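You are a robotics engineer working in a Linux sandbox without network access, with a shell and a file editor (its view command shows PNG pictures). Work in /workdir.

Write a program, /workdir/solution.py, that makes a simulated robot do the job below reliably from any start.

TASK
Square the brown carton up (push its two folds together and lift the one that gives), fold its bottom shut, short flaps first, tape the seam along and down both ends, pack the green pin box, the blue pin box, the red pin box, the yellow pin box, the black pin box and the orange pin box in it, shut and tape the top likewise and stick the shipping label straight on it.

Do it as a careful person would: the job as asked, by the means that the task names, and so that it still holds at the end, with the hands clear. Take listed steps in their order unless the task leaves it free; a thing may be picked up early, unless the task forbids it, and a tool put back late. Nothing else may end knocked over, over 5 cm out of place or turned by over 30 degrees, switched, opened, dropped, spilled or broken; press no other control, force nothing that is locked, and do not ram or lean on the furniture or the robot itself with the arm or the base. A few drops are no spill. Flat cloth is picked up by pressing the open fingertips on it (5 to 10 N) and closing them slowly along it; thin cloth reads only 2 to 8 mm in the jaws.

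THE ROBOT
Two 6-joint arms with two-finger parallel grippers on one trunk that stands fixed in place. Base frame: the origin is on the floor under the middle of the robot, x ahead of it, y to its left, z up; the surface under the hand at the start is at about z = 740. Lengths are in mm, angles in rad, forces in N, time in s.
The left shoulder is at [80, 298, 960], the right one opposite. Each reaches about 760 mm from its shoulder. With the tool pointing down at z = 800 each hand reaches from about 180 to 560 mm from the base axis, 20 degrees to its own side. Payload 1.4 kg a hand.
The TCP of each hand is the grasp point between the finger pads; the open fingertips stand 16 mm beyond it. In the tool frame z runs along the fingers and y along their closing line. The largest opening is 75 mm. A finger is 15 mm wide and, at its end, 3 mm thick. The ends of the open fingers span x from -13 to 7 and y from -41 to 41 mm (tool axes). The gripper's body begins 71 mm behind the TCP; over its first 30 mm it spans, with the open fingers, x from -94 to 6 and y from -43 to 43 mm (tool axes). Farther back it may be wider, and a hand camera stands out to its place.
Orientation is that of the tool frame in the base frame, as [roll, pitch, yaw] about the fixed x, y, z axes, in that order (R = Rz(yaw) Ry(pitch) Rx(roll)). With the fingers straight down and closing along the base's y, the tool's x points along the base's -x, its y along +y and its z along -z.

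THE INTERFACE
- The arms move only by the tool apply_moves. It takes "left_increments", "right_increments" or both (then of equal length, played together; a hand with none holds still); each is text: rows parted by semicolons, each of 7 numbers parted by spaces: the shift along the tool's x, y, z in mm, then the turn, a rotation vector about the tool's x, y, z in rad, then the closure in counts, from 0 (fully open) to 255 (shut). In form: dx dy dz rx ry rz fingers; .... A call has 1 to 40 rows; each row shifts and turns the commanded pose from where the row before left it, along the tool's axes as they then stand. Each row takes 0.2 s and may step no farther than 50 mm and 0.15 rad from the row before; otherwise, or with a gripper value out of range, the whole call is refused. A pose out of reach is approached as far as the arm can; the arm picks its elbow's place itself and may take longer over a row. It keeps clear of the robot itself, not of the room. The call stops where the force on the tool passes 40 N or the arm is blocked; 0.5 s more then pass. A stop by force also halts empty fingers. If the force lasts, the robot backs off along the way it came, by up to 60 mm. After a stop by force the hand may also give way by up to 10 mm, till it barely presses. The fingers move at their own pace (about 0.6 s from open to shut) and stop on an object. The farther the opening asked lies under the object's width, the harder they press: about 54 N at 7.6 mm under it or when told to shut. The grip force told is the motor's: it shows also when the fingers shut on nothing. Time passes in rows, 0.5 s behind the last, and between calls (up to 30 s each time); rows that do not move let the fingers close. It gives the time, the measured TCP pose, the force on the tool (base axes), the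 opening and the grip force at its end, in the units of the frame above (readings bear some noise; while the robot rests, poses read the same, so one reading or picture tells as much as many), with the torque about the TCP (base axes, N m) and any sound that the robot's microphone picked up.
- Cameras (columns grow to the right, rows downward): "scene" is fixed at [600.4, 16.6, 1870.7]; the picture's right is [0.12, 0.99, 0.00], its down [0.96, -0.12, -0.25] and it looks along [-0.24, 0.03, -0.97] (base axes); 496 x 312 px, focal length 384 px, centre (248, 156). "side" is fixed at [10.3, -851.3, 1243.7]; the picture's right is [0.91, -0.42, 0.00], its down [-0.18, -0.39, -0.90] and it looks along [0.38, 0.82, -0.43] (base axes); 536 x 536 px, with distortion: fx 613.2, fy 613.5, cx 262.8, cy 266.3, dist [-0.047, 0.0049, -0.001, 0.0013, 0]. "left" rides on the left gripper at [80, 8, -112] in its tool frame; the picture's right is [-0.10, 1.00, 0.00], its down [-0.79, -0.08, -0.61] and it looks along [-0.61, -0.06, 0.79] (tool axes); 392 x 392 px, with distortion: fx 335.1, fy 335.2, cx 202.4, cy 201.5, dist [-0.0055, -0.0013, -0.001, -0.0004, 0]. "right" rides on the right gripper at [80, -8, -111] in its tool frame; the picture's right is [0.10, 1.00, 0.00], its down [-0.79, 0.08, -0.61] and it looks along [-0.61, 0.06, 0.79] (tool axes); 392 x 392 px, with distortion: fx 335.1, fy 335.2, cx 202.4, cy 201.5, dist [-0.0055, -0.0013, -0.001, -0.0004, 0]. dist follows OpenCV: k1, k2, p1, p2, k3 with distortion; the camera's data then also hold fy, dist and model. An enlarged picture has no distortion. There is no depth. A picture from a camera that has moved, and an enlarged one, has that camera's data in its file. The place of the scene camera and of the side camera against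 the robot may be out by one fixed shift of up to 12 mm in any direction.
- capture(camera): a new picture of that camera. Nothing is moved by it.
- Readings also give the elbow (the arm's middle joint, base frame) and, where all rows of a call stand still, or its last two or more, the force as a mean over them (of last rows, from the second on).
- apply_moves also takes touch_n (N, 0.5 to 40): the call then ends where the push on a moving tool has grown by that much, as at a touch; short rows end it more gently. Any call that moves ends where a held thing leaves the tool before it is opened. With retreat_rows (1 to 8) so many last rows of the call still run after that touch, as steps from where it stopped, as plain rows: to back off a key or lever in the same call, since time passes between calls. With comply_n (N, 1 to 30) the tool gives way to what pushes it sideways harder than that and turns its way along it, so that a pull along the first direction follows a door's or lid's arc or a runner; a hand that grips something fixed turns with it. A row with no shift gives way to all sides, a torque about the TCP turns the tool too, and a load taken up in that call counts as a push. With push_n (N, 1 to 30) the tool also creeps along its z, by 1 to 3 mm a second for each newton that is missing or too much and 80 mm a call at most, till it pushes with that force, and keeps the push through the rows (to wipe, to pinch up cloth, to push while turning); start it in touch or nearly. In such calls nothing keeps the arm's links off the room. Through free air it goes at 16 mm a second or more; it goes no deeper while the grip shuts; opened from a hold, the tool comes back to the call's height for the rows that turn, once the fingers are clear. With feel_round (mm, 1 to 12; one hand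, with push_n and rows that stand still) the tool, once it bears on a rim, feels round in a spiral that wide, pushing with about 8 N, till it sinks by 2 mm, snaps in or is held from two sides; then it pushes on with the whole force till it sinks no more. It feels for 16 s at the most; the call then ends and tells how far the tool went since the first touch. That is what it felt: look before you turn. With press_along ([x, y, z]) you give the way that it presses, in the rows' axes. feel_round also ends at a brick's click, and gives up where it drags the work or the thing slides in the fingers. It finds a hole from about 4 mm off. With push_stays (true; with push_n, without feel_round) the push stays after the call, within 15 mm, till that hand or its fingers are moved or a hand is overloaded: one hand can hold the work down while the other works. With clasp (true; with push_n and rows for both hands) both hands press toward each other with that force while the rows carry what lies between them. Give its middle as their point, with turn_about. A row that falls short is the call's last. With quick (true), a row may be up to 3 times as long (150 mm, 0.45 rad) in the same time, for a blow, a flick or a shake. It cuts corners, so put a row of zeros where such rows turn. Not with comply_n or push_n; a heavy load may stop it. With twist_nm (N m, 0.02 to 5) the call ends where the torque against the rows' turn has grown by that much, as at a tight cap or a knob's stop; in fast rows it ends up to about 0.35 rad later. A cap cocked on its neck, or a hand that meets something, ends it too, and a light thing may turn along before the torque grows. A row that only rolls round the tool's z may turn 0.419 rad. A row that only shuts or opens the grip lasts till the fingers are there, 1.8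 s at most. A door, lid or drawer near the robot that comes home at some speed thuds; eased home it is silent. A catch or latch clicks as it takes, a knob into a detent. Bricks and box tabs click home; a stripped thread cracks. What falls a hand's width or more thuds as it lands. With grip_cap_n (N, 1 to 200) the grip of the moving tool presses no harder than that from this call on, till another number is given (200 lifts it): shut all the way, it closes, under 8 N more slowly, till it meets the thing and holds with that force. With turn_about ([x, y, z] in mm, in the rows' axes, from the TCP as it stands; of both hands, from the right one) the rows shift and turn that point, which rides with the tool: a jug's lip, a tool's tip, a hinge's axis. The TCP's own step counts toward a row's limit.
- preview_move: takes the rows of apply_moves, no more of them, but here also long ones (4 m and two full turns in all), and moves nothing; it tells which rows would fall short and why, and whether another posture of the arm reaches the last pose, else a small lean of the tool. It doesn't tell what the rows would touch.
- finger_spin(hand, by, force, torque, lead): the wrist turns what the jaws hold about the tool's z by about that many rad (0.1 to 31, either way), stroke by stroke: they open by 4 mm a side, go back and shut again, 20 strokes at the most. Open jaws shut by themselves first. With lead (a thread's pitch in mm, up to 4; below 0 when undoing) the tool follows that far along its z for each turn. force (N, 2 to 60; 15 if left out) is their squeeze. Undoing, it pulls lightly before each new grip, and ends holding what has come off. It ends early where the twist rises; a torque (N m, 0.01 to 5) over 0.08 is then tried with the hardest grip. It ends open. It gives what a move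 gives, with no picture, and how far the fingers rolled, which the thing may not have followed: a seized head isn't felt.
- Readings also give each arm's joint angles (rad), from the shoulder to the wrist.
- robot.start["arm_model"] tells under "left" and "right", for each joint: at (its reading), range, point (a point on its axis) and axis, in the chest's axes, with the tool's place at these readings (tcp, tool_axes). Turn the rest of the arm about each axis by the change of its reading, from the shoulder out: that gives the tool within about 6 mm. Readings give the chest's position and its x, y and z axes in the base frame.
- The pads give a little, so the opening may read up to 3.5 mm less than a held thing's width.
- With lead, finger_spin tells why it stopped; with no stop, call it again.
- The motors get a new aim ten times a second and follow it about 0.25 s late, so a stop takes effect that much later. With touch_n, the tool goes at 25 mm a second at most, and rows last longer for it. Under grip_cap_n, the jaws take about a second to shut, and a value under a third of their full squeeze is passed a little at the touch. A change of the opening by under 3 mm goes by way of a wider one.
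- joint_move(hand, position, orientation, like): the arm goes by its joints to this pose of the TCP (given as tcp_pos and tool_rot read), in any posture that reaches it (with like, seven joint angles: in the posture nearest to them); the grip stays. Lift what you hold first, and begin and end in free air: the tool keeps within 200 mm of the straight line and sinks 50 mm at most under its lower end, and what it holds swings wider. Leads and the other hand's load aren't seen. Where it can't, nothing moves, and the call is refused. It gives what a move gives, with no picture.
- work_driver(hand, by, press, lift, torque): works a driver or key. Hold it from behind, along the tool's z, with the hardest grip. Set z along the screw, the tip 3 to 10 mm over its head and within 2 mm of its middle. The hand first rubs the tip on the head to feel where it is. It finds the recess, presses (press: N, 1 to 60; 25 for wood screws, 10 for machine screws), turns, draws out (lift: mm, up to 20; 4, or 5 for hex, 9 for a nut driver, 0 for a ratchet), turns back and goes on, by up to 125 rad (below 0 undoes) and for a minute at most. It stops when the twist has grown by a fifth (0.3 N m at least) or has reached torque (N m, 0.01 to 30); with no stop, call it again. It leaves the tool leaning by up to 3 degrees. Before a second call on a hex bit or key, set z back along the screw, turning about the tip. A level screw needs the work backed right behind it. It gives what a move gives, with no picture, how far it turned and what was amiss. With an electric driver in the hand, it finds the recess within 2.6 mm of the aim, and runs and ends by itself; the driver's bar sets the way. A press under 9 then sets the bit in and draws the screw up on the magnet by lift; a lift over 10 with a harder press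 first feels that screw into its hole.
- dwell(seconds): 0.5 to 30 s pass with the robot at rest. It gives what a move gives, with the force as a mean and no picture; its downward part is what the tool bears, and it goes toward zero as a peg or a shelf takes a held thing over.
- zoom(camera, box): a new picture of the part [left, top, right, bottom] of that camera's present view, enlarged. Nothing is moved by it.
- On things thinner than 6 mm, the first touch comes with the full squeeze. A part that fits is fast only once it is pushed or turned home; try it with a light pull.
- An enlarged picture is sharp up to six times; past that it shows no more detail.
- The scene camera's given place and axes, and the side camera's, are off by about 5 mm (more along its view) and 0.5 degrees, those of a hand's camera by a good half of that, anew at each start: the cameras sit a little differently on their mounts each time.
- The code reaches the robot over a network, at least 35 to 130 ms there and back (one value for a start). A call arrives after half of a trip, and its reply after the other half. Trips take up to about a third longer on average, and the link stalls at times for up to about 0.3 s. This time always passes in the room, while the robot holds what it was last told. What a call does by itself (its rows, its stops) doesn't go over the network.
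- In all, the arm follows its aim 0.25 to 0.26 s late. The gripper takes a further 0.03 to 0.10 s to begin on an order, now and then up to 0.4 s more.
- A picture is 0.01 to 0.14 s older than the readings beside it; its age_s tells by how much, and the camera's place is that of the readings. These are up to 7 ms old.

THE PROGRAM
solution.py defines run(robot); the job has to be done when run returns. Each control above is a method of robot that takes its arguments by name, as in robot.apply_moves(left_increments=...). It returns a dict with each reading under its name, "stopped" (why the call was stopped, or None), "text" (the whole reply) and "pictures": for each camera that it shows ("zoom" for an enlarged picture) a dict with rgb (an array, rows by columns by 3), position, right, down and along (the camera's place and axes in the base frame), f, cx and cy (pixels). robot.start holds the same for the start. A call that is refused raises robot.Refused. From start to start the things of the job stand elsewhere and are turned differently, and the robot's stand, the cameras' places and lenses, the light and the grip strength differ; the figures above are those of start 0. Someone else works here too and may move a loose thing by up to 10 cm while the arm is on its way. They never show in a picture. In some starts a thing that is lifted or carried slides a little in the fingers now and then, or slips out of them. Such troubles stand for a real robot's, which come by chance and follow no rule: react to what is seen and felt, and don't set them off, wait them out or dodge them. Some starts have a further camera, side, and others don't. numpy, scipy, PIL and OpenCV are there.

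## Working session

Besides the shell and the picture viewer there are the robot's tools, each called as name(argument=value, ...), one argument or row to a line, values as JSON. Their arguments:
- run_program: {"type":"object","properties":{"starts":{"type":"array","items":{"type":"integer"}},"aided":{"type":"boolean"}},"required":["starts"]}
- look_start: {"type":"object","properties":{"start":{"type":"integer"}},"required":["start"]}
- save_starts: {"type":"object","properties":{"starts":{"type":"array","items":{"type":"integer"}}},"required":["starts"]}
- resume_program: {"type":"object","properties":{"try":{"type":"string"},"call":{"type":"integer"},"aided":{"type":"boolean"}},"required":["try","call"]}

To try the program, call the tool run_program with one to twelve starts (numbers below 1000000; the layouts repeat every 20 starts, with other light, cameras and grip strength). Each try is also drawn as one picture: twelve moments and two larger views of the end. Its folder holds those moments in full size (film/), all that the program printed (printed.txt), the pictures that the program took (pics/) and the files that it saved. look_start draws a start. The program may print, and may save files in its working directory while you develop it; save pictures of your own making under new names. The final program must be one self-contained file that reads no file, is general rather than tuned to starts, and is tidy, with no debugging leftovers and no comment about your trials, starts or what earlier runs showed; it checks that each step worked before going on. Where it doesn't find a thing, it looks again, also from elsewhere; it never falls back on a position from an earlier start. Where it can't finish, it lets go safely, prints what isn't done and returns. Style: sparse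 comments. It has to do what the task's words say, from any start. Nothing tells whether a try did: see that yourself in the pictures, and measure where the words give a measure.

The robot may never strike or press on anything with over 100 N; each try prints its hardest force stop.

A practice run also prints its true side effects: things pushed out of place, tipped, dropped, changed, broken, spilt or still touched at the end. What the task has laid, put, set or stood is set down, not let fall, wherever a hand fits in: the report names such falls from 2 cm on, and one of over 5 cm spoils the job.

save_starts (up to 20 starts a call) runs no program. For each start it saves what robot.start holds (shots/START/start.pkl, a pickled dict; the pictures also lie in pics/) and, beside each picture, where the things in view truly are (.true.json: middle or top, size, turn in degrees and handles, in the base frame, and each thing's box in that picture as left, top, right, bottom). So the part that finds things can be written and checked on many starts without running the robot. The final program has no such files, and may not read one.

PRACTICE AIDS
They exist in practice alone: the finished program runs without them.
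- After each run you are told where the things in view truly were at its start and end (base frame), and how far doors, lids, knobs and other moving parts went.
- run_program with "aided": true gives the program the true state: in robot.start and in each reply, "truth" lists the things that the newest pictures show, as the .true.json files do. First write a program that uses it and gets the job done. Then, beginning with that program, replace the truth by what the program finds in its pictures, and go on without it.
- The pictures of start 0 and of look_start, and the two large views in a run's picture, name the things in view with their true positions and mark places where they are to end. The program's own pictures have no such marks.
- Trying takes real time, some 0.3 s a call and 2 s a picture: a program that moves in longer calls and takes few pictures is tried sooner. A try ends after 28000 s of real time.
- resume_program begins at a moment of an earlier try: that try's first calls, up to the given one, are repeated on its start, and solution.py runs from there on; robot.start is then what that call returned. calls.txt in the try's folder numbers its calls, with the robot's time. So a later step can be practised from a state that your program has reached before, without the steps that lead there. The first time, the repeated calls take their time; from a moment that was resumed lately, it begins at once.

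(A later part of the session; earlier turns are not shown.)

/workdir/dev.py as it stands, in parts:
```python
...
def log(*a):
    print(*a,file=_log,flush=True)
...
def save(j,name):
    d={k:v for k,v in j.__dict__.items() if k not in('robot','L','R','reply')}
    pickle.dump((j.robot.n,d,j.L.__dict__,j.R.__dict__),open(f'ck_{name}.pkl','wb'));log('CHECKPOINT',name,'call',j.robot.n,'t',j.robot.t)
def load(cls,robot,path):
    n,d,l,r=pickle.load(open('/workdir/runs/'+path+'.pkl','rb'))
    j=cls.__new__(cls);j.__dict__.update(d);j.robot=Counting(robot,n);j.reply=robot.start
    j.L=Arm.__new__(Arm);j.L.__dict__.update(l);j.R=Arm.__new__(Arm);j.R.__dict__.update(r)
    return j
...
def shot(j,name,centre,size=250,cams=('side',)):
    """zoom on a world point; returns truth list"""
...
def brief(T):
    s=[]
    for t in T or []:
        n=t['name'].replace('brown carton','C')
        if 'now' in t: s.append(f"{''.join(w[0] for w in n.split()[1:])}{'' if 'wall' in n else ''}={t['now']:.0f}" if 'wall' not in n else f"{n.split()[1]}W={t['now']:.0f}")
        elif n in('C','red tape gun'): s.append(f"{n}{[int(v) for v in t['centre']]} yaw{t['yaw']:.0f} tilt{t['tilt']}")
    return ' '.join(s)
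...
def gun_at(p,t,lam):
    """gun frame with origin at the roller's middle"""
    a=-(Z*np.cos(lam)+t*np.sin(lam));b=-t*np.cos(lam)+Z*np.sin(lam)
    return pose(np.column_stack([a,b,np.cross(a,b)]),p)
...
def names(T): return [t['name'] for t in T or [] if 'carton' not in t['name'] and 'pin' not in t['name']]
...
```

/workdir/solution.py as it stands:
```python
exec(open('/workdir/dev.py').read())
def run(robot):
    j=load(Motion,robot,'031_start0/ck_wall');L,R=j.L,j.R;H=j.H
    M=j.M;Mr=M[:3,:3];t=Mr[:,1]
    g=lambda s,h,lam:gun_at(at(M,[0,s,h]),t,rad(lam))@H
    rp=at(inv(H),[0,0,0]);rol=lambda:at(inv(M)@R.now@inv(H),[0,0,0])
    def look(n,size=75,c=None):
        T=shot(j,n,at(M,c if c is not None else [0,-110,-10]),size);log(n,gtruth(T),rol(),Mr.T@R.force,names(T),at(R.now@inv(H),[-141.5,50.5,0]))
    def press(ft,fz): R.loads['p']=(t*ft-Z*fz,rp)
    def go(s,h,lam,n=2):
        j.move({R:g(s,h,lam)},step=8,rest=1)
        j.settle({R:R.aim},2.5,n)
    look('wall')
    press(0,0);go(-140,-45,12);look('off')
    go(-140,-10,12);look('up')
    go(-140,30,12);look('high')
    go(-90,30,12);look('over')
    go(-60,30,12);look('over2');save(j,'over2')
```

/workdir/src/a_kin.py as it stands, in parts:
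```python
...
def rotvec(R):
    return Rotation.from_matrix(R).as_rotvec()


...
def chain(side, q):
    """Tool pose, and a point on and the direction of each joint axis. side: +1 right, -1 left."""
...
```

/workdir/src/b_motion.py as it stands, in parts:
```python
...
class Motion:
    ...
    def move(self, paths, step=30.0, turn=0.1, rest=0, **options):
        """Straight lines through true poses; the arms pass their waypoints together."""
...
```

```bash
cd /workdir; cat src/a_kin.py src/b_motion.py; cat dev.py; cat show.sh mont.py
```

```text
"""Squares a flat carton, closes and tapes it round six pin boxes and labels it."""
import math

import cv2
import numpy as np
from scipy.optimize import least_squares
from scipy.spatial.transform import Rotation

TABLE = 740.0
X, Y, Z = np.eye(3)
DOWN = np.diag([-1.0, 1.0, -1.0])
Q_LOW = np.array([-2.583, -1.535, 0.035, -1.535, 0.035, -2.059])
Q_HIGH = np.array([3.019, 2.059, 3.054, 1.535, 3.106, 2.059])
WRIST_TO_TCP = np.array([44.0, 0.0, 166.3])
STIFFNESS = np.array([80.0, 80.0, 80.0, 10.2, 10.2, 10.2]) * 1000
rad, deg = np.radians, np.degrees


def vec(*a):
    return np.array(a, float)


def unit(v):
    return np.asarray(v, float) / np.linalg.norm(v)


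def rot(v):
    return cv2.Rodrigues(np.asarray(v, float))[0]


def rotvec(R):
    return Rotation.from_matrix(R).as_rotvec()


def rx(a):
    c, s = math.cos(a), math.sin(a)
    return np.array([[1, 0, 0], [0, c, -s], [0, s, c]])


def ry(a):
    c, s = math.cos(a), math.sin(a)
    return np.array([[c, 0, s], [0, 1, 0], [-s, 0, c]])


def rz(a):
    c, s = math.cos(a), math.sin(a)
    return np.array([[c, -s, 0], [s, c, 0], [0, 0, 1]])


def wrap(a, period=2 * math.pi):
    return (a + period / 2) % period - period / 2


def pose(R=None, p=(0, 0, 0)):
    T = np.eye(4)
    if R is not None:
        T[:3, :3] = R
    T[:3, 3] = p
    return T


def inv(T):
    return pose(T[:3, :3].T, -T[:3, :3].T @ T[:3, 3])


def at(T, points):
    return np.asarray(points, float) @ T[:3, :3].T + T[:3, 3]


def shifted(T, d):
    return pose(T[:3, :3], T[:3, 3] + d)


def blend(A, B, s):
    turn = rotvec(A[:3, :3].T @ B[:3, :3])
    return pose(A[:3, :3] @ rot(turn * s), A[:3, 3] + s * (B[:3, 3] - A[:3, 3]))


def gap_between(A, B):
    return np.linalg.norm(B[:3, 3] - A[:3, 3]), np.linalg.norm(rotvec(A[:3, :3].T @ B[:3, :3]))


def axes(z, x):
    """Rotation with the given z axis and its x axis as near to x as can be."""
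    z = unit(z)
    x = unit(np.asarray(x, float) - z * np.dot(x, z))
    return np.column_stack([x, np.cross(z, x), z])


def yaw_of(T):
    return math.atan2(T[1, 0], T[0, 0])


def chain(side, q):
    """Tool pose, and a point on and the direction of each joint axis. side: +1 right, -1 left."""
    base = vec(60, -300 * side, 960)
    A = rz(side * q[0])
    shoulder = base + 20 * A[:, 0]
    elbow = shoulder + A @ ry(q[1]) @ vec(0, 0, 264)
    pitch = elbow + A @ ry(q[1] + q[2] - math.pi / 2) @ vec(245, 0, 60)
    B = A @ ry(q[1] + q[2] + q[3] - math.pi)
    wrist = pitch - 74 * B[:, 2]
    R = B @ rx(-side * (q[4] - math.pi / 2)) @ rz(-side * q[5]) @ DOWN
    points = np.array([base, shoulder, elbow, pitch, wrist, wrist])
    ways = np.array([side * Z, A[:, 1], A[:, 1], A[:, 1], -side * B[:, 0], side * R[:, 2]])
    return pose(R, wrist + R @ WRIST_TO_TCP), points, ways


def fk(side, q):
    return chain(side, q)[0]


def ik(side, T):
    """Joint angles (elbow up) and their least margin to a limit in rad; below 0 out of reach."""
    R = T[:3, :3]
    w = T[:3, 3] - R @ WRIST_TO_TCP - vec(60, -300 * side, 960)
    az = math.atan2(w[1], w[0])
    M = rz(-az) @ R @ DOWN
    phi = math.atan2(M[0, 2], M[2, 2])
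    lean = -math.asin(max(-1.0, min(1.0, M[1, 2])))
    roll = math.atan2(M[1, 0], M[1, 1])
    r = math.hypot(w[0], w[1]) - 20 + 74 * math.sin(phi)
    h = w[2] + 74 * math.cos(phi)
    upper, fore = 264.0, math.hypot(245, 60)
    c = (r * r + h * h - upper ** 2 - fore ** 2) / (2 * upper * fore)
    bend = math.acos(max(-1.0, min(1.0, c)))
    q2 = math.atan2(r, h) - math.atan2(fore * math.sin(bend), upper + fore * math.cos(bend))
    q3 = bend + math.atan2(60, 245)
    q = vec(side * az, q2, q3, wrap(phi + math.pi - q2 - q3), math.pi / 2 - side * lean, -side * roll)
    margin = min((q - Q_LOW).min(), (Q_HIGH - q).min(), bend - 0.25 if c < 1 else -0.25 - (c - 1))
    return q, margin


class Failed(Exception):
    pass


class Arm:
    """One arm. Poses handed in and out are true ones; the motors' frame differs by the joint offsets."""

    def __init__(self, name, start):
        self.name, self.side = name, 1 if name == "right" else -1
        self.offset, self.bias = np.zeros(6), np.zeros(6)
        self.fingers = 0
        self.loads = {}
        self.take(start)
        self.cmd, self.last = self.read.copy(), None
        self.mount = inv(self.read) @ camera_pose(start["pictures"][name]) if name in start["pictures"] else None

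    def take(self, reply):
        n = self.name
        self.read = pose(Rotation.from_euler("xyz", reply[n + "_tool_rot"]).as_matrix(), reply[n + "_tcp_pos"])
        self.q = np.array(reply[n + "_joint angles"])[[0, 1, 3, 4, 5, 6]]
        self.force = np.array(reply.get(n + "_mean force", reply[n + "_force"]), float)
        self.moment = np.array(reply[n + "_moment"], float)
        self.gap, self.squeeze = reply[n + "_finger_gap"], reply[n + "_gripper_force"]

    @property
    def now(self):
        return fk(self.side, self.q + self.offset)

    @property
    def aim(self):
        return self.last if self.last is not None else self.now

    def give(self, q):
        """How far the joints yield to the loads: each a force that the hand exerts, and its point in the tool."""
        if not self.loads:
            return np.zeros(6)
        T, points, ways = chain(self.side, q)
        return sum((np.cross(at(T, p) - points, f) * ways).sum(1) for f, p in self.loads.values()) / STIFFNESS

    def motor(self, T):
        q = ik(self.side, T)[0]
        q = q - self.offset + self.bias + self.give(q)
        return fk(self.side, np.clip(q, Q_LOW + 0.004, Q_HIGH - 0.004))

    def margin(self, T):
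        q, m = ik(self.side, T)
        q = q - self.offset
        return min(m + 0.03, (q - Q_LOW).min(), (Q_HIGH - q).min())


def camera_pose(picture):
    R = np.array([picture["right"], picture["down"], picture["along"]], float).T
    return pose(Rotation.from_matrix(R).as_matrix(), picture["position"])


def counts(opening):
    return int(round(min(255, max(0, 255 * (1 - opening / 75)))))


class Motion:
    def __init__(self, robot):
        self.robot = robot
        self.L, self.R = Arm("left", robot.start), Arm("right", robot.start)
        self.reply = robot.start

    def took(self, reply):
        self.reply = reply
        self.L.take(reply)
        self.R.take(reply)

    def play(self, plans, **options):
        """Sends motor poses, a row each. Returns why it stopped, or None."""
        total = len(next(iter(plans.values())))
        for first in range(0, total, 40):
            text = {}
            for arm, poses in plans.items():
                rows, last = [], arm.cmd
                for T in poses[first:first + 40]:
                    D = inv(last) @ T
                    rows.append(" ".join(f"{v:.5f}" for v in [*D[:3, 3], *rotvec(D[:3, :3])]) + f" {arm.fingers}")
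                    last = T
                text[arm.name + "_increments"] = ";".join(rows)
            self.took(self.robot.apply_moves(**text, **options))
            stopped = self.reply["stopped"]
            for arm, poses in plans.items():
                part = poses[first:first + 40]
                arm.cmd = nearest_on([arm.cmd] + part, arm.read) if stopped else part[-1]
            if stopped:
                return stopped
        return None

    def move(self, paths, step=30.0, turn=0.1, rest=0, **options):
        """Straight lines through true poses; the arms pass their waypoints together."""
        paths = {arm: [p] if isinstance(p, np.ndarray) else list(p) for arm, p in paths.items()}
        count = max(len(p) for p in paths.values())
        paths = {arm: [arm.aim] + p + p[-1:] * (count - len(p)) for arm, p in paths.items()}
        plans = {arm: [] for arm in paths}
        for k in range(count):
            gaps = np.array([gap_between(p[k], p[k + 1]) for p in paths.values()])
            n = max(1, math.ceil(max(gaps[:, 0].max() / step, gaps[:, 1].max() / turn) - 1e-6))
            for arm, p in paths.items():
                plans[arm] += [arm.motor(blend(p[k], p[k + 1], (i + 1) / n)) for i in range(n)]
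        for arm, p in paths.items():
            plans[arm] = eased(arm, arm.motor(p[0]), plans[arm])
        stopped = self.play(refined({arm: p + p[-1:] * rest for arm, p in plans.items()}), **options)
        for arm, p in paths.items():
            arm.last = None if stopped else p[-1]
        return stopped

    def swing(self, goals, rate=0.11):
        """Goes by the joints, in free air."""
        ends = {arm: (ik(arm.side, arm.cmd)[0], ik(arm.side, arm.motor(T))[0]) for arm, T in goals.items()}
        n = max(1, math.ceil(max(abs(b - a).max() for a, b in ends.values()) / rate))
        stopped = self.play(refined({arm: [fk(arm.side, a + (b - a) * (i + 1) / n) for i in range(n)]
                                     for arm, (a, b) in ends.items()}))
        for arm, T in goals.items():
            arm.last = None if stopped else T
        return stopped

    def hold(self, *arms, rows=2, **options):
        return self.play({arm: [arm.cmd] * rows for arm in arms}, **options)

    def grip(self, arm, opening, **options):
        arm.fingers = counts(opening)
        return self.hold(arm, rows=1, **options)

    def settle(self, goals, tolerance=1.2, tries=3):
        """Trims the joint commands until the readings match the goals; for free air."""
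        for _ in range(tries):
            off = {arm: T for arm, T in goals.items()
                   if gap_between(arm.now, T)[0] > tolerance or gap_between(arm.now, T)[1] > 0.012 * tolerance}
            if not off:
                return
            for arm, T in off.items():
                error = ik(arm.side, T)[0] - arm.q - arm.offset
                arm.bias = np.clip(arm.bias + error, -0.25, 0.25)
            self.move(off)


def eased(arm, first, poses, rows=5):
    """Spreads a change of trim or load over the first rows."""
    jump = ik(arm.side, arm.cmd)[0] - ik(arm.side, first)[0]
    rows = min(rows, len(poses))
    return [fk(arm.side, ik(arm.side, T)[0] + jump * (1 - (i + 1) / rows)) if i + 1 < rows else T
            for i, T in enumerate(poses)]


def refined(plans):
    """Splits rows that are too long for the robot."""
    out = {arm: [] for arm in plans}
    last = {arm: arm.cmd for arm in plans}
    for k in range(len(next(iter(plans.values())))):
        gaps = np.array([gap_between(last[arm], p[k]) for arm, p in plans.items()])
        n = max(1, math.ceil(max(gaps[:, 0].max() / 48, gaps[:, 1].max() / 0.145)))
        for arm, p in plans.items():
            out[arm] += [blend(last[arm], p[k], (i + 1) / n) for i in range(n)]
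            last[arm] = p[k]
    return out


def nearest_on(poses, T):
    """The pose on a polyline of poses that is nearest to T."""
    best, least = poses[0], math.inf
    for A, B in zip(poses, poses[1:]):
        d = np.r_[B[:3, 3] - A[:3, 3], 100 * rotvec(B[:3, :3] @ A[:3, :3].T)]
        e = np.r_[T[:3, 3] - A[:3, 3], 100 * rotvec(T[:3, :3] @ A[:3, :3].T)]
        s = min(1.0, max(0.0, d @ e / (d @ d + 1e-9)))
        miss = np.linalg.norm(e - s * d)
        if miss < least:
            best, least = blend(A, B, s), miss
    return best
# development harness: exec'd by the experiment solution.py
import glob as _g, pickle, time, os, sys, traceback
for _f in sorted(_g.glob('/workdir/src/*.py')): exec(compile(open(_f).read(),_f,'exec'))
from PIL import Image
np.set_printoptions(precision=1,suppress=True,linewidth=200)
_log=open('log.txt','a')
def log(*a):
    print(*a,file=_log,flush=True)
class Counting:
    def __init__(s,robot,n=0): s.r=robot;s.n=n;s.start=robot.start;s.Refused=robot.Refused;s.t=robot.start.get('t',0)
    def __getattr__(s,k):
        f=getattr(s.r,k)
        def g(**kw):
            s.n+=1
            r=f(**kw)
            s.t=r.get('t',s.t)
            if r.get('stopped'): log('   STOP',s.n,r['stopped'][:110])
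            if 'sound' in r or 'heard' in r.get('text',''): log('   SOUND',s.n,r.get('sound'),[l for l in r['text'].split('\n') if 'heard' in l or 'sound' in l])
            if 'short' in r.get('text',''): log('   TEXT',s.n,[l for l in r['text'].split('\n') if 'short' in l][0][:200])
            return r
        return g
def save(j,name):
    d={k:v for k,v in j.__dict__.items() if k not in('robot','L','R','reply')}
    pickle.dump((j.robot.n,d,j.L.__dict__,j.R.__dict__),open(f'ck_{name}.pkl','wb'));log('CHECKPOINT',name,'call',j.robot.n,'t',j.robot.t)
def load(cls,robot,path):
    n,d,l,r=pickle.load(open('/workdir/runs/'+path+'.pkl','rb'))
    j=cls.__new__(cls);j.__dict__.update(d);j.robot=Counting(robot,n);j.reply=robot.start
    j.L=Arm.__new__(Arm);j.L.__dict__.update(l);j.R=Arm.__new__(Arm);j.R.__dict__.update(r)
    return j
_k=[0]
def shot(j,name,centre,size=250,cams=('side',)):
    """zoom on a world point; returns truth list"""
    out=None
    for cam in cams:
        p=j.cams[cam];c=at(inv(camera_pose(p)),centre);u=p['f']*c[:2]/c[2]+[p['cx'],p['cy']];h=p['f']*size/c[2]
        H,W=p['shape'][:2];hx=h*W/H
        box=[int(max(0,u[0]-hx)),int(max(0,u[1]-h)),int(min(W,u[0]+hx)),int(min(H,u[1]+h))]
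        r=j.robot.zoom(camera=cam,box=box);_k[0]+=1
        Image.fromarray(r['pictures']['zoom']['rgb']).save(f's{_k[0]:02d}_{name}_{cam}.png');out=r.get('truth')
    return out
def hshot(j,name,arm):
    r=j.robot.capture(camera=arm.name);_k[0]+=1
    Image.fromarray(r['pictures'][arm.name]['rgb']).save(f's{_k[0]:02d}_{name}_{arm.name}.png');return r
def cams_of(robot): return {c:{**{k:v for k,v in p.items() if k!='rgb'},'shape':p['rgb'].shape} for c,p in robot.start['pictures'].items()}
def state(j,tag='',arms=None):
    log(tag,'n',j.robot.n,*[f"| {a.name[0]} now {a.now[:3,3]} aim-now {a.aim[:3,3]-a.now[:3,3]} dr {deg(rotvec(a.aim[:3,:3]@a.now[:3,:3].T))} F {a.force} gap {a.gap}" for a in arms or (j.L,j.R)])
def brief(T):
    s=[]
    for t in T or []:
        n=t['name'].replace('brown carton','C')
        if 'now' in t: s.append(f"{''.join(w[0] for w in n.split()[1:])}{'' if 'wall' in n else ''}={t['now']:.0f}" if 'wall' not in n else f"{n.split()[1]}W={t['now']:.0f}")
        elif n in('C','red tape gun'): s.append(f"{n}{[int(v) for v in t['centre']]} yaw{t['yaw']:.0f} tilt{t['tilt']}")
    return ' '.join(s)
def tip(p,z,x,back=16):
    Rm=axes(z,x);return pose(Rm,np.asarray(p,float)-back*Rm[:,2])
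def fresh(robot,cls=None):
    j=(cls or Motion)(Counting(robot));j.cams=cams_of(robot)
    j.L.offset=rad([.67,-.1,-1.32,1.54,2.75,1.43]);j.R.offset=rad([.03,.01,.42,.59,-.62,-1.58])
    return j
def taus(a):
    _,P,A=chain(a.side,a.q);tau=np.array([np.dot(np.cross((a.read[:3,3]-P[i])/1000,a.force)+a.moment,A[i]) for i in range(6)])
    log('   tau',np.round(tau,2).tolist(),'dq',np.round(ik(a.side,a.cmd)[0]-a.q,3).tolist())
def hzoom(j,name,arm,pt,size):
    C=arm.now@arm.mount;c=at(inv(C),pt);u=335*c[:2]/c[2]+202;h=max(33,335*size/c[2])
    r=j.robot.zoom(camera=arm.name,box=[int(v) for v in np.clip([u[0]-h,u[1]-h,u[0]+h,u[1]+h],0,392)]);_k[0]+=1
    Image.fromarray(r['pictures']['zoom']['rgb']).save(f's{_k[0]:02d}_{name}_{arm.name}.png');return r
def gun_at(p,t,lam):
    """gun frame with origin at the roller's middle"""
    a=-(Z*np.cos(lam)+t*np.sin(lam));b=-t*np.cos(lam)+Z*np.sin(lam)
    return pose(np.column_stack([a,b,np.cross(a,b)]),p)
def gtruth(T): return [(t['centre'],t['yaw'],t['tilt']) for t in T or [] if 'gun' in t['name']]
def names(T): return [t['name'] for t in T or [] if 'carton' not in t['name'] and 'pin' not in t['name']]
def tget(T,name):
    return next((t for t in T or [] if t['name']==name or t['name']=='brown carton '+name),None)
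def mg(arm,Ts): return np.round([arm.margin(T) for T in Ts],2).tolist()
def look2(j,n,c,size=220,cams=('side',)):
    T=shot(j,n,vec(*c),size,cams);T2=j.robot.capture(camera='scene')['truth'];T=list({t['name']:t for t in (T or [])+T2}.values());log(n,brief(T),j.L.force,j.R.force);return T
def flipped(ph,a0):
    s,c=np.sin(rad(ph)),np.cos(rad(ph));return pose(axes([s,0,-c],[c,0,s]),[a0,33.3,-2])
def natural(ph,a0):
    s,c=np.sin(rad(ph)),np.cos(rad(ph));return pose(axes([s,0,-c],[-c,0,-s]),[a0,33.3,-2])
def gun_pose(T):
    t=tget(T,'red tape gun');return pose(rz(rad(t['yaw'])),t['centre'])@pose(None,[141.5,-50.5,0])
#!/bin/bash
# show.sh COLS WIDTH : log + montage of the newest run's s*.png
d=$(ls -d /workdir/runs/*/ | tail -1); cd $d; echo $d; cut -c1-${3:-260} log.txt; ls s[0-9]*.png >/dev/null 2>&1 && python3 /workdir/mont.py $1 $2 s[0-9]*.png; date +%T
import sys
from PIL import Image, ImageDraw
def mont(files,out,cols=3,w=536,labels=True):
    ims=[Image.open(f).convert('RGB') if isinstance(f,str) else f for f in files]
    ims=[i.resize((w,int(i.height*w/i.width)),Image.LANCZOS) for i in ims]
    rows=[ims[i:i+cols] for i in range(0,len(ims),cols)]
    H=sum(max(i.height for i in r) for r in rows)
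    W=Image.new('RGB',(w*min(cols,len(ims)),H));y=0;k=0
    for r in rows:
        for j,i in enumerate(r):
            W.paste(i,(j*w,y))
            if labels and isinstance(files[k],str):
                d=ImageDraw.Draw(W);t=files[k].split('/')[-1][:-4];d.rectangle([j*w,y,j*w+7*len(t),y+12],fill=(0,0,0));d.text((j*w+2,y),t,fill=(255,255,0))
            k+=1
        y+=max(i.height for i in r)
    W.save(out)
if __name__=='__main__':
    mont(sys.argv[3:],'/workdir/tmp/m.png',int(sys.argv[1]),int(sys.argv[2]))
```

```bash
cd /workdir; for r in 014 022 023 026 027 029 030 031 032; do echo "=== $r"; cat runs/${r}_start0/solution.py; done
```

```text
=== 014
exec(open('/workdir/dev.py').read())
def run(robot):
    j=load(Motion,robot,'012_start0/ck_down');L,R=j.L,j.R
    F=pose(rz(rad(6)),[435,86,740]);u,v=F[:3,0],F[:3,1]
    def lt(y,z,a=38): return tip(at(F,[20,y,z]),-v*np.tan(rad(a))-Z+.1*u,-u)
    def rt(y,z,a=-3): return tip(at(F,[15,y,z]),v*np.tan(rad(a))-Z+.3*u,-u)
    def loc(a): return at(inv(F)@a.now,[0,0,16])
    def look(n):
        T=shot(j,n,at(F,[0,-40,80]),230);log(n,brief(T),loc(L),loc(R),L.force,R.force)
        return max(min(t['now'],180-t['now']) for t in T if 'wall' in t['name'])
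    zl=loc(L)[2];zr=loc(R)[2];log(zl,zr)
    j.move({L:lt(120,zl-3),R:rt(-283,zr+3)})
    def push(f,el=0,fl=None):
        d=v*np.cos(el)-Z*np.sin(el)
        L.loads['p']=(-v*f*np.cos(el),[0,0,14]);R.loads['p']=(d*f,[0,0,10])
    for ff in (8,16,25):
        push(ff);j.move({L:lt(112,zl-3),R:rt(-272,zr+3)},step=2,rest=3)
    j.move({R:rt(-270,zr+30)},step=3,rest=2)
    if look('open')<6: return
    def arc(t):
        t=rad(t);return rt(-110-162*np.cos(t)-3*np.sin(t),160*np.sin(t)-8,-3)
    for t,f in [(16,15),(22,8),(30,5),(45,4),(60,4),(75,4),(90,4)]:
        push(f,rad(t*.42));j.move({L:lt(112,zl-3),R:arc(t)},step=6)
        if t in(22,45,75,90): look(f'a{t}')
    save(j,'a90')
    for t in (100,):
        push(4,rad(t*.42));j.move({L:lt(112,zl-3),R:arc(t)},step=6);look(f'a{t}')
    push(0);j.move({L:lt(112,zl-3),R:[arc(90),arc(75),arc(60)]},step=8);look('rel')
=== 022
exec(open('/workdir/dev.py').read())
def run(robot):
    j=load(Motion,robot,'014_start0/ck_a90');L,R=j.L,j.R
    F=pose(rz(rad(4)),[437,84,740]);u,v=F[:3,0],F[:3,1];W=44;zl=6.2
    def lt(y,z,a=38): return tip(at(F,[20,y,z]),-v*np.tan(rad(a))-Z+.1*u,-u)
    def r0(t):
        t=rad(t);return tip(at(F,[15,-110-162*np.cos(t)-3*np.sin(t),160*np.sin(t)-8]),v*np.tan(rad(-3))-Z+.3*u,-u)
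    cp=vec(0,-W/2,2)
    def rt(y,z,a=30):
        Rm=axes(v*np.tan(rad(a))-Z+.2*u,-u);return pose(Rm,at(F,[15,y,z])-Rm@cp)
    def loc(a): return at(inv(F)@a.now,[0,0,16] if a is L else cp)
    def look(n):
        T=shot(j,n,at(F,[0,-20,90]),230);log(n,brief(T),loc(L),loc(R),L.force,R.force)
        return [t['now'] for t in T if t['name'].endswith(('left wall','right wall'))][0]
    def arc(t,dz=0,a=30,dy=0):
        t=rad(t);return rt(-111-160*np.cos(t)-3*np.sin(t)+dy,160*np.sin(t)+6+dz,a)
    L.loads={};R.loads={}
    j.move({L:lt(114,zl-3),R:[r0(a) for a in range(85,19,-5)]},step=12)
    j.move({R:shifted(R.aim,-v*25+Z*25)});th=look('rel')
    R.fingers=counts(W)
    j.move({R:[arc(th,45,dy=-25),arc(th,4,dy=-12)]},step=15);look('grip');save(j,'grip')
    def push(f,el=0):
        d=v*np.cos(el)-Z*np.sin(el)
        L.loads['p']=(-v*f*np.cos(el),[0,0,14]);R.loads['p']=(d*f,cp)
    for t,f in [(th,6),(38,5),(50,4),(65,3),(80,2)]:
        push(f,rad(t*.42));j.move({L:lt(112,zl-3),R:arc(t)},step=6)
        if t in(50,): look(f'a{t}')
    L.loads={};R.loads={'p':(-Z*6+v,[0,W/2,14])}
    j.move({L:lt(114,zl-3),R:arc(86,0,22)},step=4,rest=3);look('top');save(j,'top')
    j.move({L:[lt(130,20),lt(200,110),lt(300,220,20)]},step=20);look('loff');save(j,'loff')
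    for t in (120,140,160):
        R.loads={'p':(-Z*4+v,[0,W/2,14])}
        j.move({R:[arc(a,0,22) for a in range(90,106,5)]},step=10);R.loads={}
        j.move({R:[arc(a,0,22) for a in range(110,t+1,5)]},step=10,rest=3);look(f'a{t}')
        j.move({R:[arc(a,4,26) for a in range(t,74,-5)]},step=12,rest=2);look(f'r{t}');save(j,f'r{t}')
=== 023
exec(open('/workdir/dev.py').read())
def run(robot):
    j=load(Motion,robot,'022_start0/ck_r140');L,R=j.L,j.R
    def look(n,c=(410,0,860)):
        T=shot(j,n,vec(*c),260);log(n,brief(T),L.force,R.force);return T
    L.loads={};R.loads={}
    j.move({R:shifted(R.aim,vec(0,-40,50))});R.fingers=255;L.fingers=255
    T=look('free');c=tget(T,'brown carton');th=rad([t['now'] for t in T if t['name'].endswith(('left wall','right wall'))][0])
    F=pose(rz(rad(c['yaw']+90)),[*c['centre'][:2],740])
    M=F@pose(None,[0,-80*np.cos(th),3+80*np.sin(th)])
    def hand(arm,M,out,p,dz=0,g=35):
        # M: carton middle; hand pitched by p in M's axes
        s=arm.side;p=rad(p);g=rad(g)
        d=vec(np.sin(p),0,-np.cos(p));x=vec(-np.cos(p),0,-np.sin(p))
        return M@tip([0,-s*(113+out),dz],s*Y*np.cos(g)+d*np.sin(g),x)
    p0=50
    for a in (L,R): log(a.name,[round(a.margin(hand(a,M,o,p)),2) for o in (0,30) for p in (30,40,50,60)])
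    j.move({L:shifted(hand(L,M,40,p0),Z*90),R:shifted(hand(R,M,40,p0),Z*90)})
    g={L:hand(L,M,15,p0,-5),R:hand(R,M,15,p0,5)};j.move(g);j.settle(g);look('pre');save(j,'pre')
    def both(M,f):
        for a in (L,R): a.loads={'c':(M[:3,1]*a.side*f,[0,0,16])} if f else {}
    both(M,6);j.move({L:hand(L,M,0,p0,-5),R:hand(R,M,0,p0,5)},step=3,rest=2);look('clasp');state(j)
    def go(Ms,**k): j.move({L:[hand(L,m,0,p0,-5) for m in Ms],R:[hand(R,m,0,p0,5) for m in Ms]},**k)
    M1=pose(None,[410,-40,900]);both(M1,6)
    go([shifted(M,Z*30),M1],step=12);look('up');state(j)
    for a in (45,90):
        Ms=[M1@pose(ry(rad(b))) for b in range(a-30,a+1,15)]
        log([[round(h.margin(hand(h,m,0,p0)),2) for h in (L,R)] for m in Ms])
        go(Ms,step=12,turn=.08);look(f't{a}');state(j)
    M2=pose(ry(rad(90)),[410,-40,868]);go([M2],step=6);look('down');state(j)
    both(M2,0);j.move({L:hand(L,M2,30,p0,-5),R:hand(R,M2,30,p0,5)},step=6);T=look('off');save(j,'stand')
    for t in T: log({k:v for k,v in t.items() if k in('name','centre','now','yaw','tilt','foot_top_z')}) if 'carton' in t['name'] else 0
=== 026
exec(open('/workdir/dev.py').read())
def run(robot):
    j=load(Motion,robot,'024_start0/ck_r160');L,R=j.L,j.R
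    look=lambda n:look2(j,n,(410,-40,920))
    M=pose(rz(rad(7)),[428,-44,913])
    def hand(arm,W,z,out=4):
        s=arm.side
        return M@tip([-42,-s*(113+out-W/2),z],-Z+.05*X,-X)
    def go(W,z,out=4,**k):
        for a in(L,R): a.fingers=counts(W)
        j.move({a:hand(a,W,z,out) for a in(L,R)},**k)
    log([mg(a,[hand(a,75,z) for z in(60,0,-25)]) for a in(L,R)])
    j.move({a:shifted(a.aim,Z*30) for a in(L,R)})
    go(75,55,8);j.settle({a:a.aim for a in(L,R)});look('over');state(j)
    for a in(L,R): a.loads={'p':(-Z*3,[0,0,16])}
    go(75,-25,8,step=10,rest=3);look('down');state(j);save(j,'down')
    for W in (55,35,20,8):
        go(W,-25,2,step=5,rest=3);look(f'w{W}');state(j);log(L.squeeze,R.squeeze)
    go(75,-25,8,step=10,rest=3)
    for a in(L,R): a.loads={}
    go(75,55,8);look('rel');save(j,'rel')
=== 027
exec(open('/workdir/dev.py').read())
def run(robot):
    j=load(Motion,robot,'026_start0/ck_down');L,R=j.L,j.R
    look=lambda n:look2(j,n,(400,-40,920))
    M=pose(rz(rad(7)),[427,-42,913])
    def hand(M,arm,W,z,out=4):
        return M@tip([-42,-arm.side*(113+out-W/2),z],-Z+.05*X,-X)
    for a in(L,R): a.fingers=counts(6)
    j.move({a:hand(M,a,8,-25,2) for a in(L,R)},step=8,grip_cap_n=20)
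    j.hold(L,R,rows=3);look('pinch');state(j)
    for a in(L,R): a.loads={};a.last=a.now;a.cmd=a.read.copy() if j.reply['stopped'] else a.cmd
    M2=pose(rz(rad(35)),[400,-50,913])
    log([mg(a,[hand(M2,a,8,z,2) for z in(-25,55)]) for a in(L,R)])
    j.move({a:[hand(M,a,8,-15,2)]+[hand(blend(M,M2,s),a,8,-15,2) for s in(.33,.66,1)]+[hand(M2,a,8,-26,2)] for a in(L,R)},step=12,rest=2);look('moved');state(j)
    for a in(L,R): a.fingers=counts(75)
    j.move({a:hand(M2,a,75,-25,8) for a in(L,R)},step=10,rest=1,grip_cap_n=200)
    j.move({a:hand(M2,a,75,30,8) for a in(L,R)});T=look('rel')
    c=tget(T,'brown carton');yaw=rad(c['yaw']+90);M=pose(rz(yaw),[*c['centre'][:2],917])@pose(None,[81.5,0,0]);j.M=M;log(M[:3,3])
    def fl(arm,e,th,rho,v,out=0,pitch=40,lean=25):
        t=rad(th);s=arm.side
        p=vec(e*80,v,0)+rho*(-e*X*np.sin(t)+Z*np.cos(t))+(4+out)*(e*X*np.cos(t)+Z*np.sin(t))
        z=s*Y*np.tan(rad(lean))-Z+X*np.tan(rad(pitch))
        return tip(at(M,p),M[:3,:3]@z,-X)
    near=lambda t,o=0:fl(R,-1,t,58,0,o,np.interp(t,[0,90],[45,30]),20)
    far=lambda t,o=0:fl(L,1,t,58,0,o,np.interp(t,[0,90],[-25,-20]),45)
    log(mg(R,[near(t) for t in(0,45,90)]),mg(L,[far(t) for t in(0,45,90)]))
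    L.fingers=R.fingers=255
    j.move({a:tip(at(M,[-30,-a.side*170,70]),M[:3,:3]@(a.side*Y*.6-Z+.3*X),-X) for a in (L,R)})
    j.move({R:[shifted(near(0,35),M[:3,:3]@vec(0,-150,10)),near(0,20)],L:[shifted(far(0,25),M[:3,:3]@vec(0,150,10)),far(0,20)]});j.settle({a:a.aim for a in(L,R)});look('pre');state(j);save(j,'pre')
    for a,b in((0,30),(30,60),(60,90)):
        for h,e in((R,-1),(L,1)): h.loads={'p':(M[:3,:3]@(-e*X*np.cos(rad(b))-Z*np.sin(rad(b)))*4,[0,0,16])}
        j.move({R:[near(t) for t in np.linspace(a,b,4)],L:[far(t) for t in np.linspace(a,b,4)]},step=8,rest=3);look(f'f{b}');state(j)
    for a in (L,R): a.loads={'p':(-Z*8,[0,0,16])}
    j.move({R:near(90),L:far(90)},rest=5);look('press');state(j);save(j,'shut')
    j.robot.dwell(seconds=20);look('held')
    for a in (L,R): a.loads={}
    j.move({R:[near(t) for t in np.linspace(90,20,5)],L:[far(t) for t in np.linspace(90,20,5)]},step=12,rest=3);look('rel');save(j,'roof')
=== 029
exec(open('/workdir/dev.py').read())
def run(robot):
    j=load(Motion,robot,'027_start0/ck_pre');L,R=j.L,j.R;M=j.M;Mr=M[:3,:3]
    look=lambda n:look2(j,n,(400,-40,920))
    psi=rad(35)
    def P(e,th,ph,W,rho=60,out=0,v=15):
        t,p=rad(th),rad(ph)
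        up=lambda a:vec(-e*np.sin(a),0,np.cos(a));n=lambda a:vec(e*np.cos(a),0,np.sin(a))
        c=vec(e*80,v,0)+rho*up(t)+(3+out)*n(t)-W/2*n(p)
        return M@tip(c,-up(p)*np.cos(psi)-Y*np.sin(psi),Y)
    def N(th,rho,out=0,v=0):
        t=rad(th);p=vec(-80,v,0)+rho*vec(np.sin(t),0,np.cos(t))+(8+out)*vec(-np.cos(t),0,np.sin(t))
        return M@tip(p,Y*.45-Z+X*np.tan(rad(np.interp(th,[0,90],[55,40]))),-X)
    tp=[0,0,14]
    j.move({R:N(0,-5,15),L:[shifted(L.aim,Mr@vec(10,0,50)),P(1,0,0,3,105)]})
    L.fingers=counts(40);j.settle({L:L.aim,R:R.aim});j.move({L:P(1,0,0,3)},step=15)
    j.grip(L,0)
    L.loads={'p':(-Z*5,tp)}
    j.move({L:[P(1,t,t,3) for t in (10,20,30,40,55)]},turn=.09,rest=2)
    j.move({R:N(0,-5,-3)},step=8,rest=2);look('t55');state(j);save(j,'t55')
    L.fingers=counts(30);L.loads={'p':(Mr@vec(-2.5,0,-7),tp)};R.loads={'p':(Mr@vec(2.5,0,0),tp)}
    j.move({L:[P(1,58,50,15),P(1,62,40,30),P(1,70,25,30)],R:R.aim},turn=.12,step=10,rest=2);look('t70');state(j)
    L.loads={'p':(Mr@vec(0,0,-9),tp)};R.loads={}
    j.move({L:[P(1,80,10,30),P(1,90,-5,30)],R:R.aim},turn=.12,step=10,rest=1)
    L.fingers=255;L.loads={'p':(Mr@vec(0,0,-15),tp)}
    j.move({L:[P(1,90,-10,15,56,3),P(1,90,-15,0,54,3)],R:R.aim},turn=.12,step=10,rest=3);look('t90');state(j);save(j,'t90')
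    j.move({R:[N(0,20,12),N(0,66,12,-5)]})
    for a,b,f in((0,30,4),(30,60,4),(60,90,6)):
        d=vec(np.cos(rad(b)),0,-np.sin(rad(b)))*f
        R.loads={'p':(Mr@d,tp)};L.loads={'p':(Mr@vec(-d[0]*.7,0,-15),tp)}
        j.move({R:[N(t,np.interp(t,[0,90],[66,55]),0,np.interp(t,[0,90],[-5,-35])) for t in np.linspace(a,b,4)],L:L.aim},step=8,rest=3);look(f'f{b}');state(j)
    L.fingers=counts(50)
    j.move({L:[P(1,90,-12,25,54,3),P(1,90,-6,50,54,3),P(1,90,0,50,54,3)]},step=8,rest=2);look('both');state(j)
    R.loads={};j.move({R:[shifted(R.aim,Mr@vec(-20,-40,50)),tip([300,-300,900],[.3,0,-1],-X)]});look('hold');state(j);save(j,'hold')
=== 030
exec(open('/workdir/dev.py').read())
def run(robot):
    j=load(Motion,robot,'029_start0/ck_t90');L,R=j.L,j.R;M=j.M;Mr=M[:3,:3]
    look=lambda n,c=(400,-40,920),s=220:look2(j,n,c,s)
    psi=rad(35)
    def P(e,th,ph,W,rho=60,out=0,v=15):
        t,p=rad(th),rad(ph)
        up=lambda a:vec(-e*np.sin(a),0,np.cos(a));n=lambda a:vec(e*np.cos(a),0,np.sin(a))
        c=vec(e*80,v,0)+rho*up(t)+(3+out)*n(t)-W/2*n(p)
        return M@tip(c,-up(p)*np.cos(psi)-Y*np.sin(psi),Y)
    def N(th,rho,out=0,v=0):
        t=rad(th);p=vec(-80,v,0)+rho*vec(np.sin(t),0,np.cos(t))+(6+out)*vec(-np.cos(t),0,np.sin(t))
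        return M@tip(p,Y*.7-Z+X*np.tan(rad(np.interp(th,[0,90],[55,45]))),-X)
    tp=[0,0,14]
    j.move({R:[N(0,20,12,-30),N(0,66,12,-60)]})
    for a,b,f in((0,30,4),(30,60,5),(60,90,9)):
        d=vec(np.cos(rad(b)),0,-np.sin(rad(b)))*f
        R.loads={'p':(Mr@d,tp)};L.loads={'p':(Mr@vec(-d[0]*.7,0,-15),tp)}
        j.move({R:[N(t,np.interp(t,[0,90],[66,60]),0,-65) for t in np.linspace(a,b,4)],L:L.aim},step=8,rest=3)
    look(f'f{b}');state(j)
    L.fingers=counts(50)
    j.move({L:[P(1,90,-14,25,54,3),P(1,90,-8,50,54,3),P(1,90,0,50,54,3)]},step=8,rest=2);look('both');state(j)
    R.loads={};j.move({R:[shifted(R.aim,Mr@vec(-20,-40,50)),tip([330,-300,900],[.3,0,-1],-X)]});look('hold');state(j);save(j,'hold')
    G=pose(rz(rad(-5)),[457,-279,769])@pose(None,[141.5,-50.5,0])
    def pick(T,H):
        R.fingers=counts(55);j.swing({R:shifted(T,Z*110)});j.move({R:shifted(T,Z*45)});j.settle({R:R.aim});j.move({R:T},step=15);j.settle({R:T})
        j.grip(R,0);R.loads={'w':(Z*4.8,at(inv(H),[-125,45,0]))};j.move({R:shifted(T,Z*50)},step=15,rest=2)
    H=natural(30,-190);pick(G@H,H)
    G2=pose(rz(rad(-65)),[430,-330,769])@pose(None,[190,-33.3,0]);log(mg(R,[G2@H,G2@flipped(20,-190),shifted(G2@flipped(20,-190),Z*110)]))
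    j.move({R:[shifted(G@H,Z*70),shifted(G2@H,Z*70),shifted(G2@H,Z*15)]});j.settle({R:R.aim});j.move({R:G2@H},step=8)
    R.loads={};j.move({R:G2@H},rest=2);j.grip(R,55);j.move({R:shifted(G2@H,Z*110)})
    T=look('turned',(430,-350,800));G2=gun_pose(T);j.G2=G2
    H=flipped(20,-190);j.H=H;R.bias*=0;pick(G2@H,H);T=look('flip',(430,-350,800));log(at(R.now@inv(H),[-141.5,50.5,0]));state(j)
    t=Mr[:,1];g=lambda s,h,lam:gun_at(at(M,[0,s,3+h]),t,rad(lam))@H
    log(mg(R,[g(-190,30,15),g(-125,-45,15),g(-120,12,20),g(0,12,35),g(125,12,48),g(128,-65,48),g(128,-65,28)]))
    j.move({R:shifted(G2@H,Z*190)});j.swing({R:g(-220,20,15)});j.move({R:g(-150,-45,15)});j.settle({R:R.aim});T=look('ready',(440,-140,930));log(at(R.now@inv(H),[-141.5,50.5,0]));state(j);save(j,'ready')
=== 031
exec(open('/workdir/dev.py').read())
def run(robot):
    j=load(Motion,robot,'030_start0/ck_ready');L,R=j.L,j.R;H=j.H
    M=pose(rz(rad(36)),[400,-45,920]);j.M=M;Mr=M[:3,:3];t=Mr[:,1]
    g=lambda s,h,lam:gun_at(at(M,[0,s,h]),t,rad(lam))@H
    rp=at(inv(H),[0,0,0]);rol=lambda:at(inv(M)@R.now@inv(H),[0,0,0])
    def look(n,size=110):
        T=shot(j,n,at(M,rol()),size);log(n,brief(T),rol(),Mr.T@R.force,names(T),at(R.now@inv(H),[-141.5,50.5,0]))
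    def press(ft,fz): R.loads['p']=(t*ft-Z*fz,rp)
    j.move({R:g(-126,-48,12)},step=6,rest=2);press(4,0);j.move({R:g(-125,-48,12)},rest=5);look('wall');save(j,'wall')
    j.move({R:g(-125,-20,12)},step=5,rest=2);look('up')
    j.move({R:g(-125,-2,12)},step=5,rest=1)
    for a in (30,60,90):
        press(4*np.cos(rad(a))+1,7*np.sin(rad(a)));j.move({R:g(-113-12*np.cos(rad(a)),12*np.sin(rad(a)),14)},step=4,rest=1)
    look('corner')
    j.move({R:g(-70,12,16)},step=5,rest=2);look('top');save(j,'top')
=== 032
exec(open('/workdir/dev.py').read())
def run(robot):
    j=load(Motion,robot,'031_start0/ck_wall');L,R=j.L,j.R;H=j.H
    M=j.M;Mr=M[:3,:3];t=Mr[:,1]
    g=lambda s,h,lam:gun_at(at(M,[0,s,h]),t,rad(lam))@H
    rp=at(inv(H),[0,0,0]);rol=lambda:at(inv(M)@R.now@inv(H),[0,0,0])
    def look(n,size=75,c=None):
        T=shot(j,n,at(M,c if c is not None else [0,-110,-10]),size);log(n,gtruth(T),rol(),Mr.T@R.force,names(T),at(R.now@inv(H),[-141.5,50.5,0]))
    def press(ft,fz): R.loads['p']=(t*ft-Z*fz,rp)
    def go(s,h,lam,n=2):
        j.move({R:g(s,h,lam)},step=8,rest=1)
        j.settle({R:R.aim},2.5,n)
    look('wall')
    press(0,0);go(-140,-45,12);look('off')
    go(-140,-10,12);look('up')
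    go(-140,30,12);look('high')
    go(-90,30,12);look('over')
    go(-60,30,12);look('over2');save(j,'over2')
```

View /workdir/start0/pics/000_side.png

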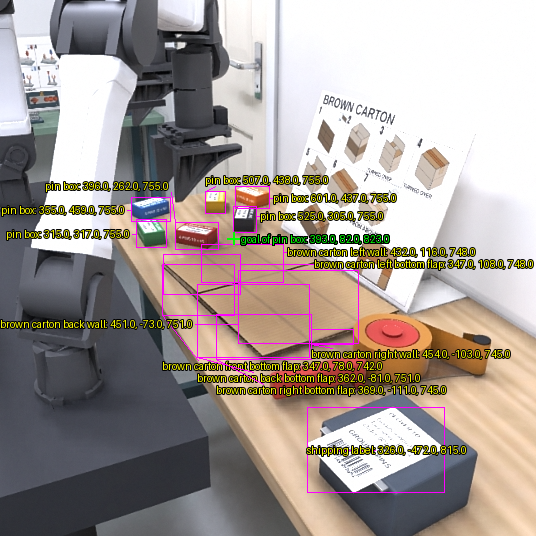

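```bash
cd /workdir; cat > solution.py <<'EOF'
exec(open('/workdir/dev.py').read())
def compliance(arm,point):
    T,P,W=chain(arm.side,arm.q);J=np.cross(W,at(T,point)-P);return J.T@(J/STIFFNESS[:,None])
def run(robot):
    j=load(Motion,robot,'031_start0/ck_wall');L,R=j.L,j.R;H=j.H
    M=j.M;Mr=M[:3,:3];u,t=Mr[:,0],Mr[:,1]
    g=lambda s,h,lam:gun_at(at(M,[0,s,h]),t,rad(lam))@H
    rp=at(inv(H),[0,0,0]);rol=lambda:at(inv(M)@R.now@inv(H),[0,0,0])
    def look(n,size=110,c=None):
        T=shot(j,n,at(M,c if c is not None else rol()),size);log(n,brief(T),rol(),names(T),at(R.now@inv(H),[-141.5,50.5,0]))
    drag=np.array([3.,0.])
    def step(s,h,a,lam,fn):
        a=rad(a);n=t*np.cos(a)-Z*np.sin(a);w=t*np.sin(a)+Z*np.cos(a);B=np.column_stack([w,u])
        R.loads['p']=(n*fn+B@drag,rp)
        j.move({R:g(s,h,lam)},step=5)
        C=compliance(R,rp);Ce=B.T@(C-np.outer(C@n,C@n)/(n@C@n))@B
        e=at(M,[0,s,h])-at(R.now,rp)
        drag[:]=np.clip(drag+.7*np.linalg.solve(Ce,B.T@e),-10,12)
        log(f'{s:.0f} {h:.0f}',rol(),'drag',drag,'F',Mr.T@R.force,'dr',Mr.T@deg(rotvec(R.aim[:3,:3]@R.now[:3,:3].T)),'L',at(inv(M)@L.now,[0,0,14]))
    log(Mr.T@compliance(R,rp)@Mr)
    for h in (-40,-30,-20,-10,-2): step(-125,h,0,12,4)
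    look('up')
    for a in (25,50,75,90): step(-113-12*np.cos(rad(a)),12*np.sin(rad(a)),a,14,4+a/30)
    look('corner')
    for s in (-103,-90,-75): step(s,12,90,16,8)
    look('top');j.drag=drag;save(j,'top')
EOF
```

```text
(no output)
```

resume_program(
  try="031_start0",
  call=193,
  aided=true,
)

```text
start 0: the program ran to its end; ended at 261 s after 15 calls; force stops 0; side effects: pk carton back bottom is still touched; pk carton front bottom is still touched; pk gun is still touched; picture: runs/033_start0/film.png
truly, at the start (base frame, mm): brown carton middle [435.0, 86.0, 742.0], turned -84.0 degrees; pin box middle [315.0, 317.0, 755.0], turned -93.0 degrees; brown carton inside top [393.0, 82.0, 823.0], turned -84.0 degrees; pin box middle [355.0, 459.0, 755.0], turned -163.0 degrees; pin box middle [396.0, 262.0, 755.0], turned -49.0 degrees; pin box middle [507.0, 438.0, 755.0], turned -114.0 degrees; pin box middle [525.0, 305.0, 755.0], turned -119.0 degrees; pin box middle [601.0, 437.0, 755.0], turned -71.0 degrees; shipping label middle [326.0, -472.0, 815.0], turned -85.0 degrees; brown carton front bottom flap middle [347.0, 78.0, 742.0], turned to 0.0 degrees (shut 90.0, open 0.0); brown carton left bottom flap middle [347.0, 108.0, 748.0], turned to 0.0 degrees (shut 90.0, open 0.0); brown carton back bottom flap middle [362.0, -81.0, 751.0], turned to 0.0 degrees (shut 90.0, open 0.0); brown carton right bottom flap middle [369.0, -111.0, 745.0], turned to -0.0 degrees (shut 90.0, open 0.0); brown carton left wall middle [432.0, 116.0, 748.0], turned to 2.0 degrees (shut 90.0, open 0.0); brown carton back wall middle [451.0, -73.0, 751.0], turned to 178.0 degrees (shut 90.0, open 0.0); brown carton right wall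 middle [454.0, -103.0, 745.0], turned to 2.0 degrees (shut 90.0, open 0.0)
truly, at the end (base frame, mm): brown carton middle [334.0, -93.0, 869.0], turned -54.0 degrees; pin box middle [315.0, 317.0, 755.0], turned -93.0 degrees; brown carton inside top [400.0, -45.0, 911.0], turned -54.0 degrees; pin box middle [355.0, 459.0, 755.0], turned -163.0 degrees; pin box middle [392.0, 282.0, 755.0], turned -47.0 degrees; pin box middle [507.0, 438.0, 755.0], turned -114.0 degrees; pin box middle [525.0, 305.0, 755.0], turned -119.0 degrees; pin box middle [601.0, 437.0, 755.0], turned -71.0 degrees; shipping label middle [326.0, -472.0, 815.0], turned -85.0 degrees; brown carton front bottom flap middle [367.0, -69.0, 916.0], turned to 90.9 degrees (shut 90.0, open 0.0); brown carton back bottom flap middle [435.0, -22.0, 916.0], turned to 90.8 degrees (shut 90.0, open 0.0); brown carton left bottom flap middle [358.0, 12.0, 904.0], turned to 102.5 degrees (shut 90.0, open 0.0); red tape gun middle [455.0, -104.0, 1080.0], turned -51.0 degrees; brown carton right bottom flap middle [443.0, -104.0, 906.0], turned to 100.3 degrees (shut 90.0, open 0.0); brown carton back wall middle [468.0, 1.0, 869.0], turned to 90.7 degrees (shut 90.0, open 0.0); brown carton right wall middle [466.0, -136.0, 869.0], turned to 89.3 degrees (shut 90.0, open 0.0)
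truly, parts that move: brown carton front bottom flap turns from 90 (shut) to 0 (open) degrees: 0 at the start, 0 to 90.9 on the way, 90.9 at the end; brown carton left bottom flap turns from 90 (shut) to 0 (open) degrees: 0 at the start, 0 to 102.5 on the way, 102.5 at the end; brown carton back bottom flap turns from 90 (shut) to 0 (open) degrees: 0 at the start, 0 to 90.8 on the way, 90.8 at the end; brown carton right bottom flap turns from 90 (shut) to 0 (open) degrees: -0 at the start, -0 to 100.3 on the way, 100.3 at the end; brown carton left wall turns from 90 (shut) to 0 (open) degrees: 2 at the start, 2 to 2 on the way, 2 at the end; brown carton back wall turns from 90 (shut) to 0 (open) degrees: 178 at the start, 90.7 to 178 on the way, 90.7 at the end; brown carton right wall turns from 90 (shut) to 0 (open) degrees: 2 at the start, 2 to 89.3 on the way, 89.3 at the end
```

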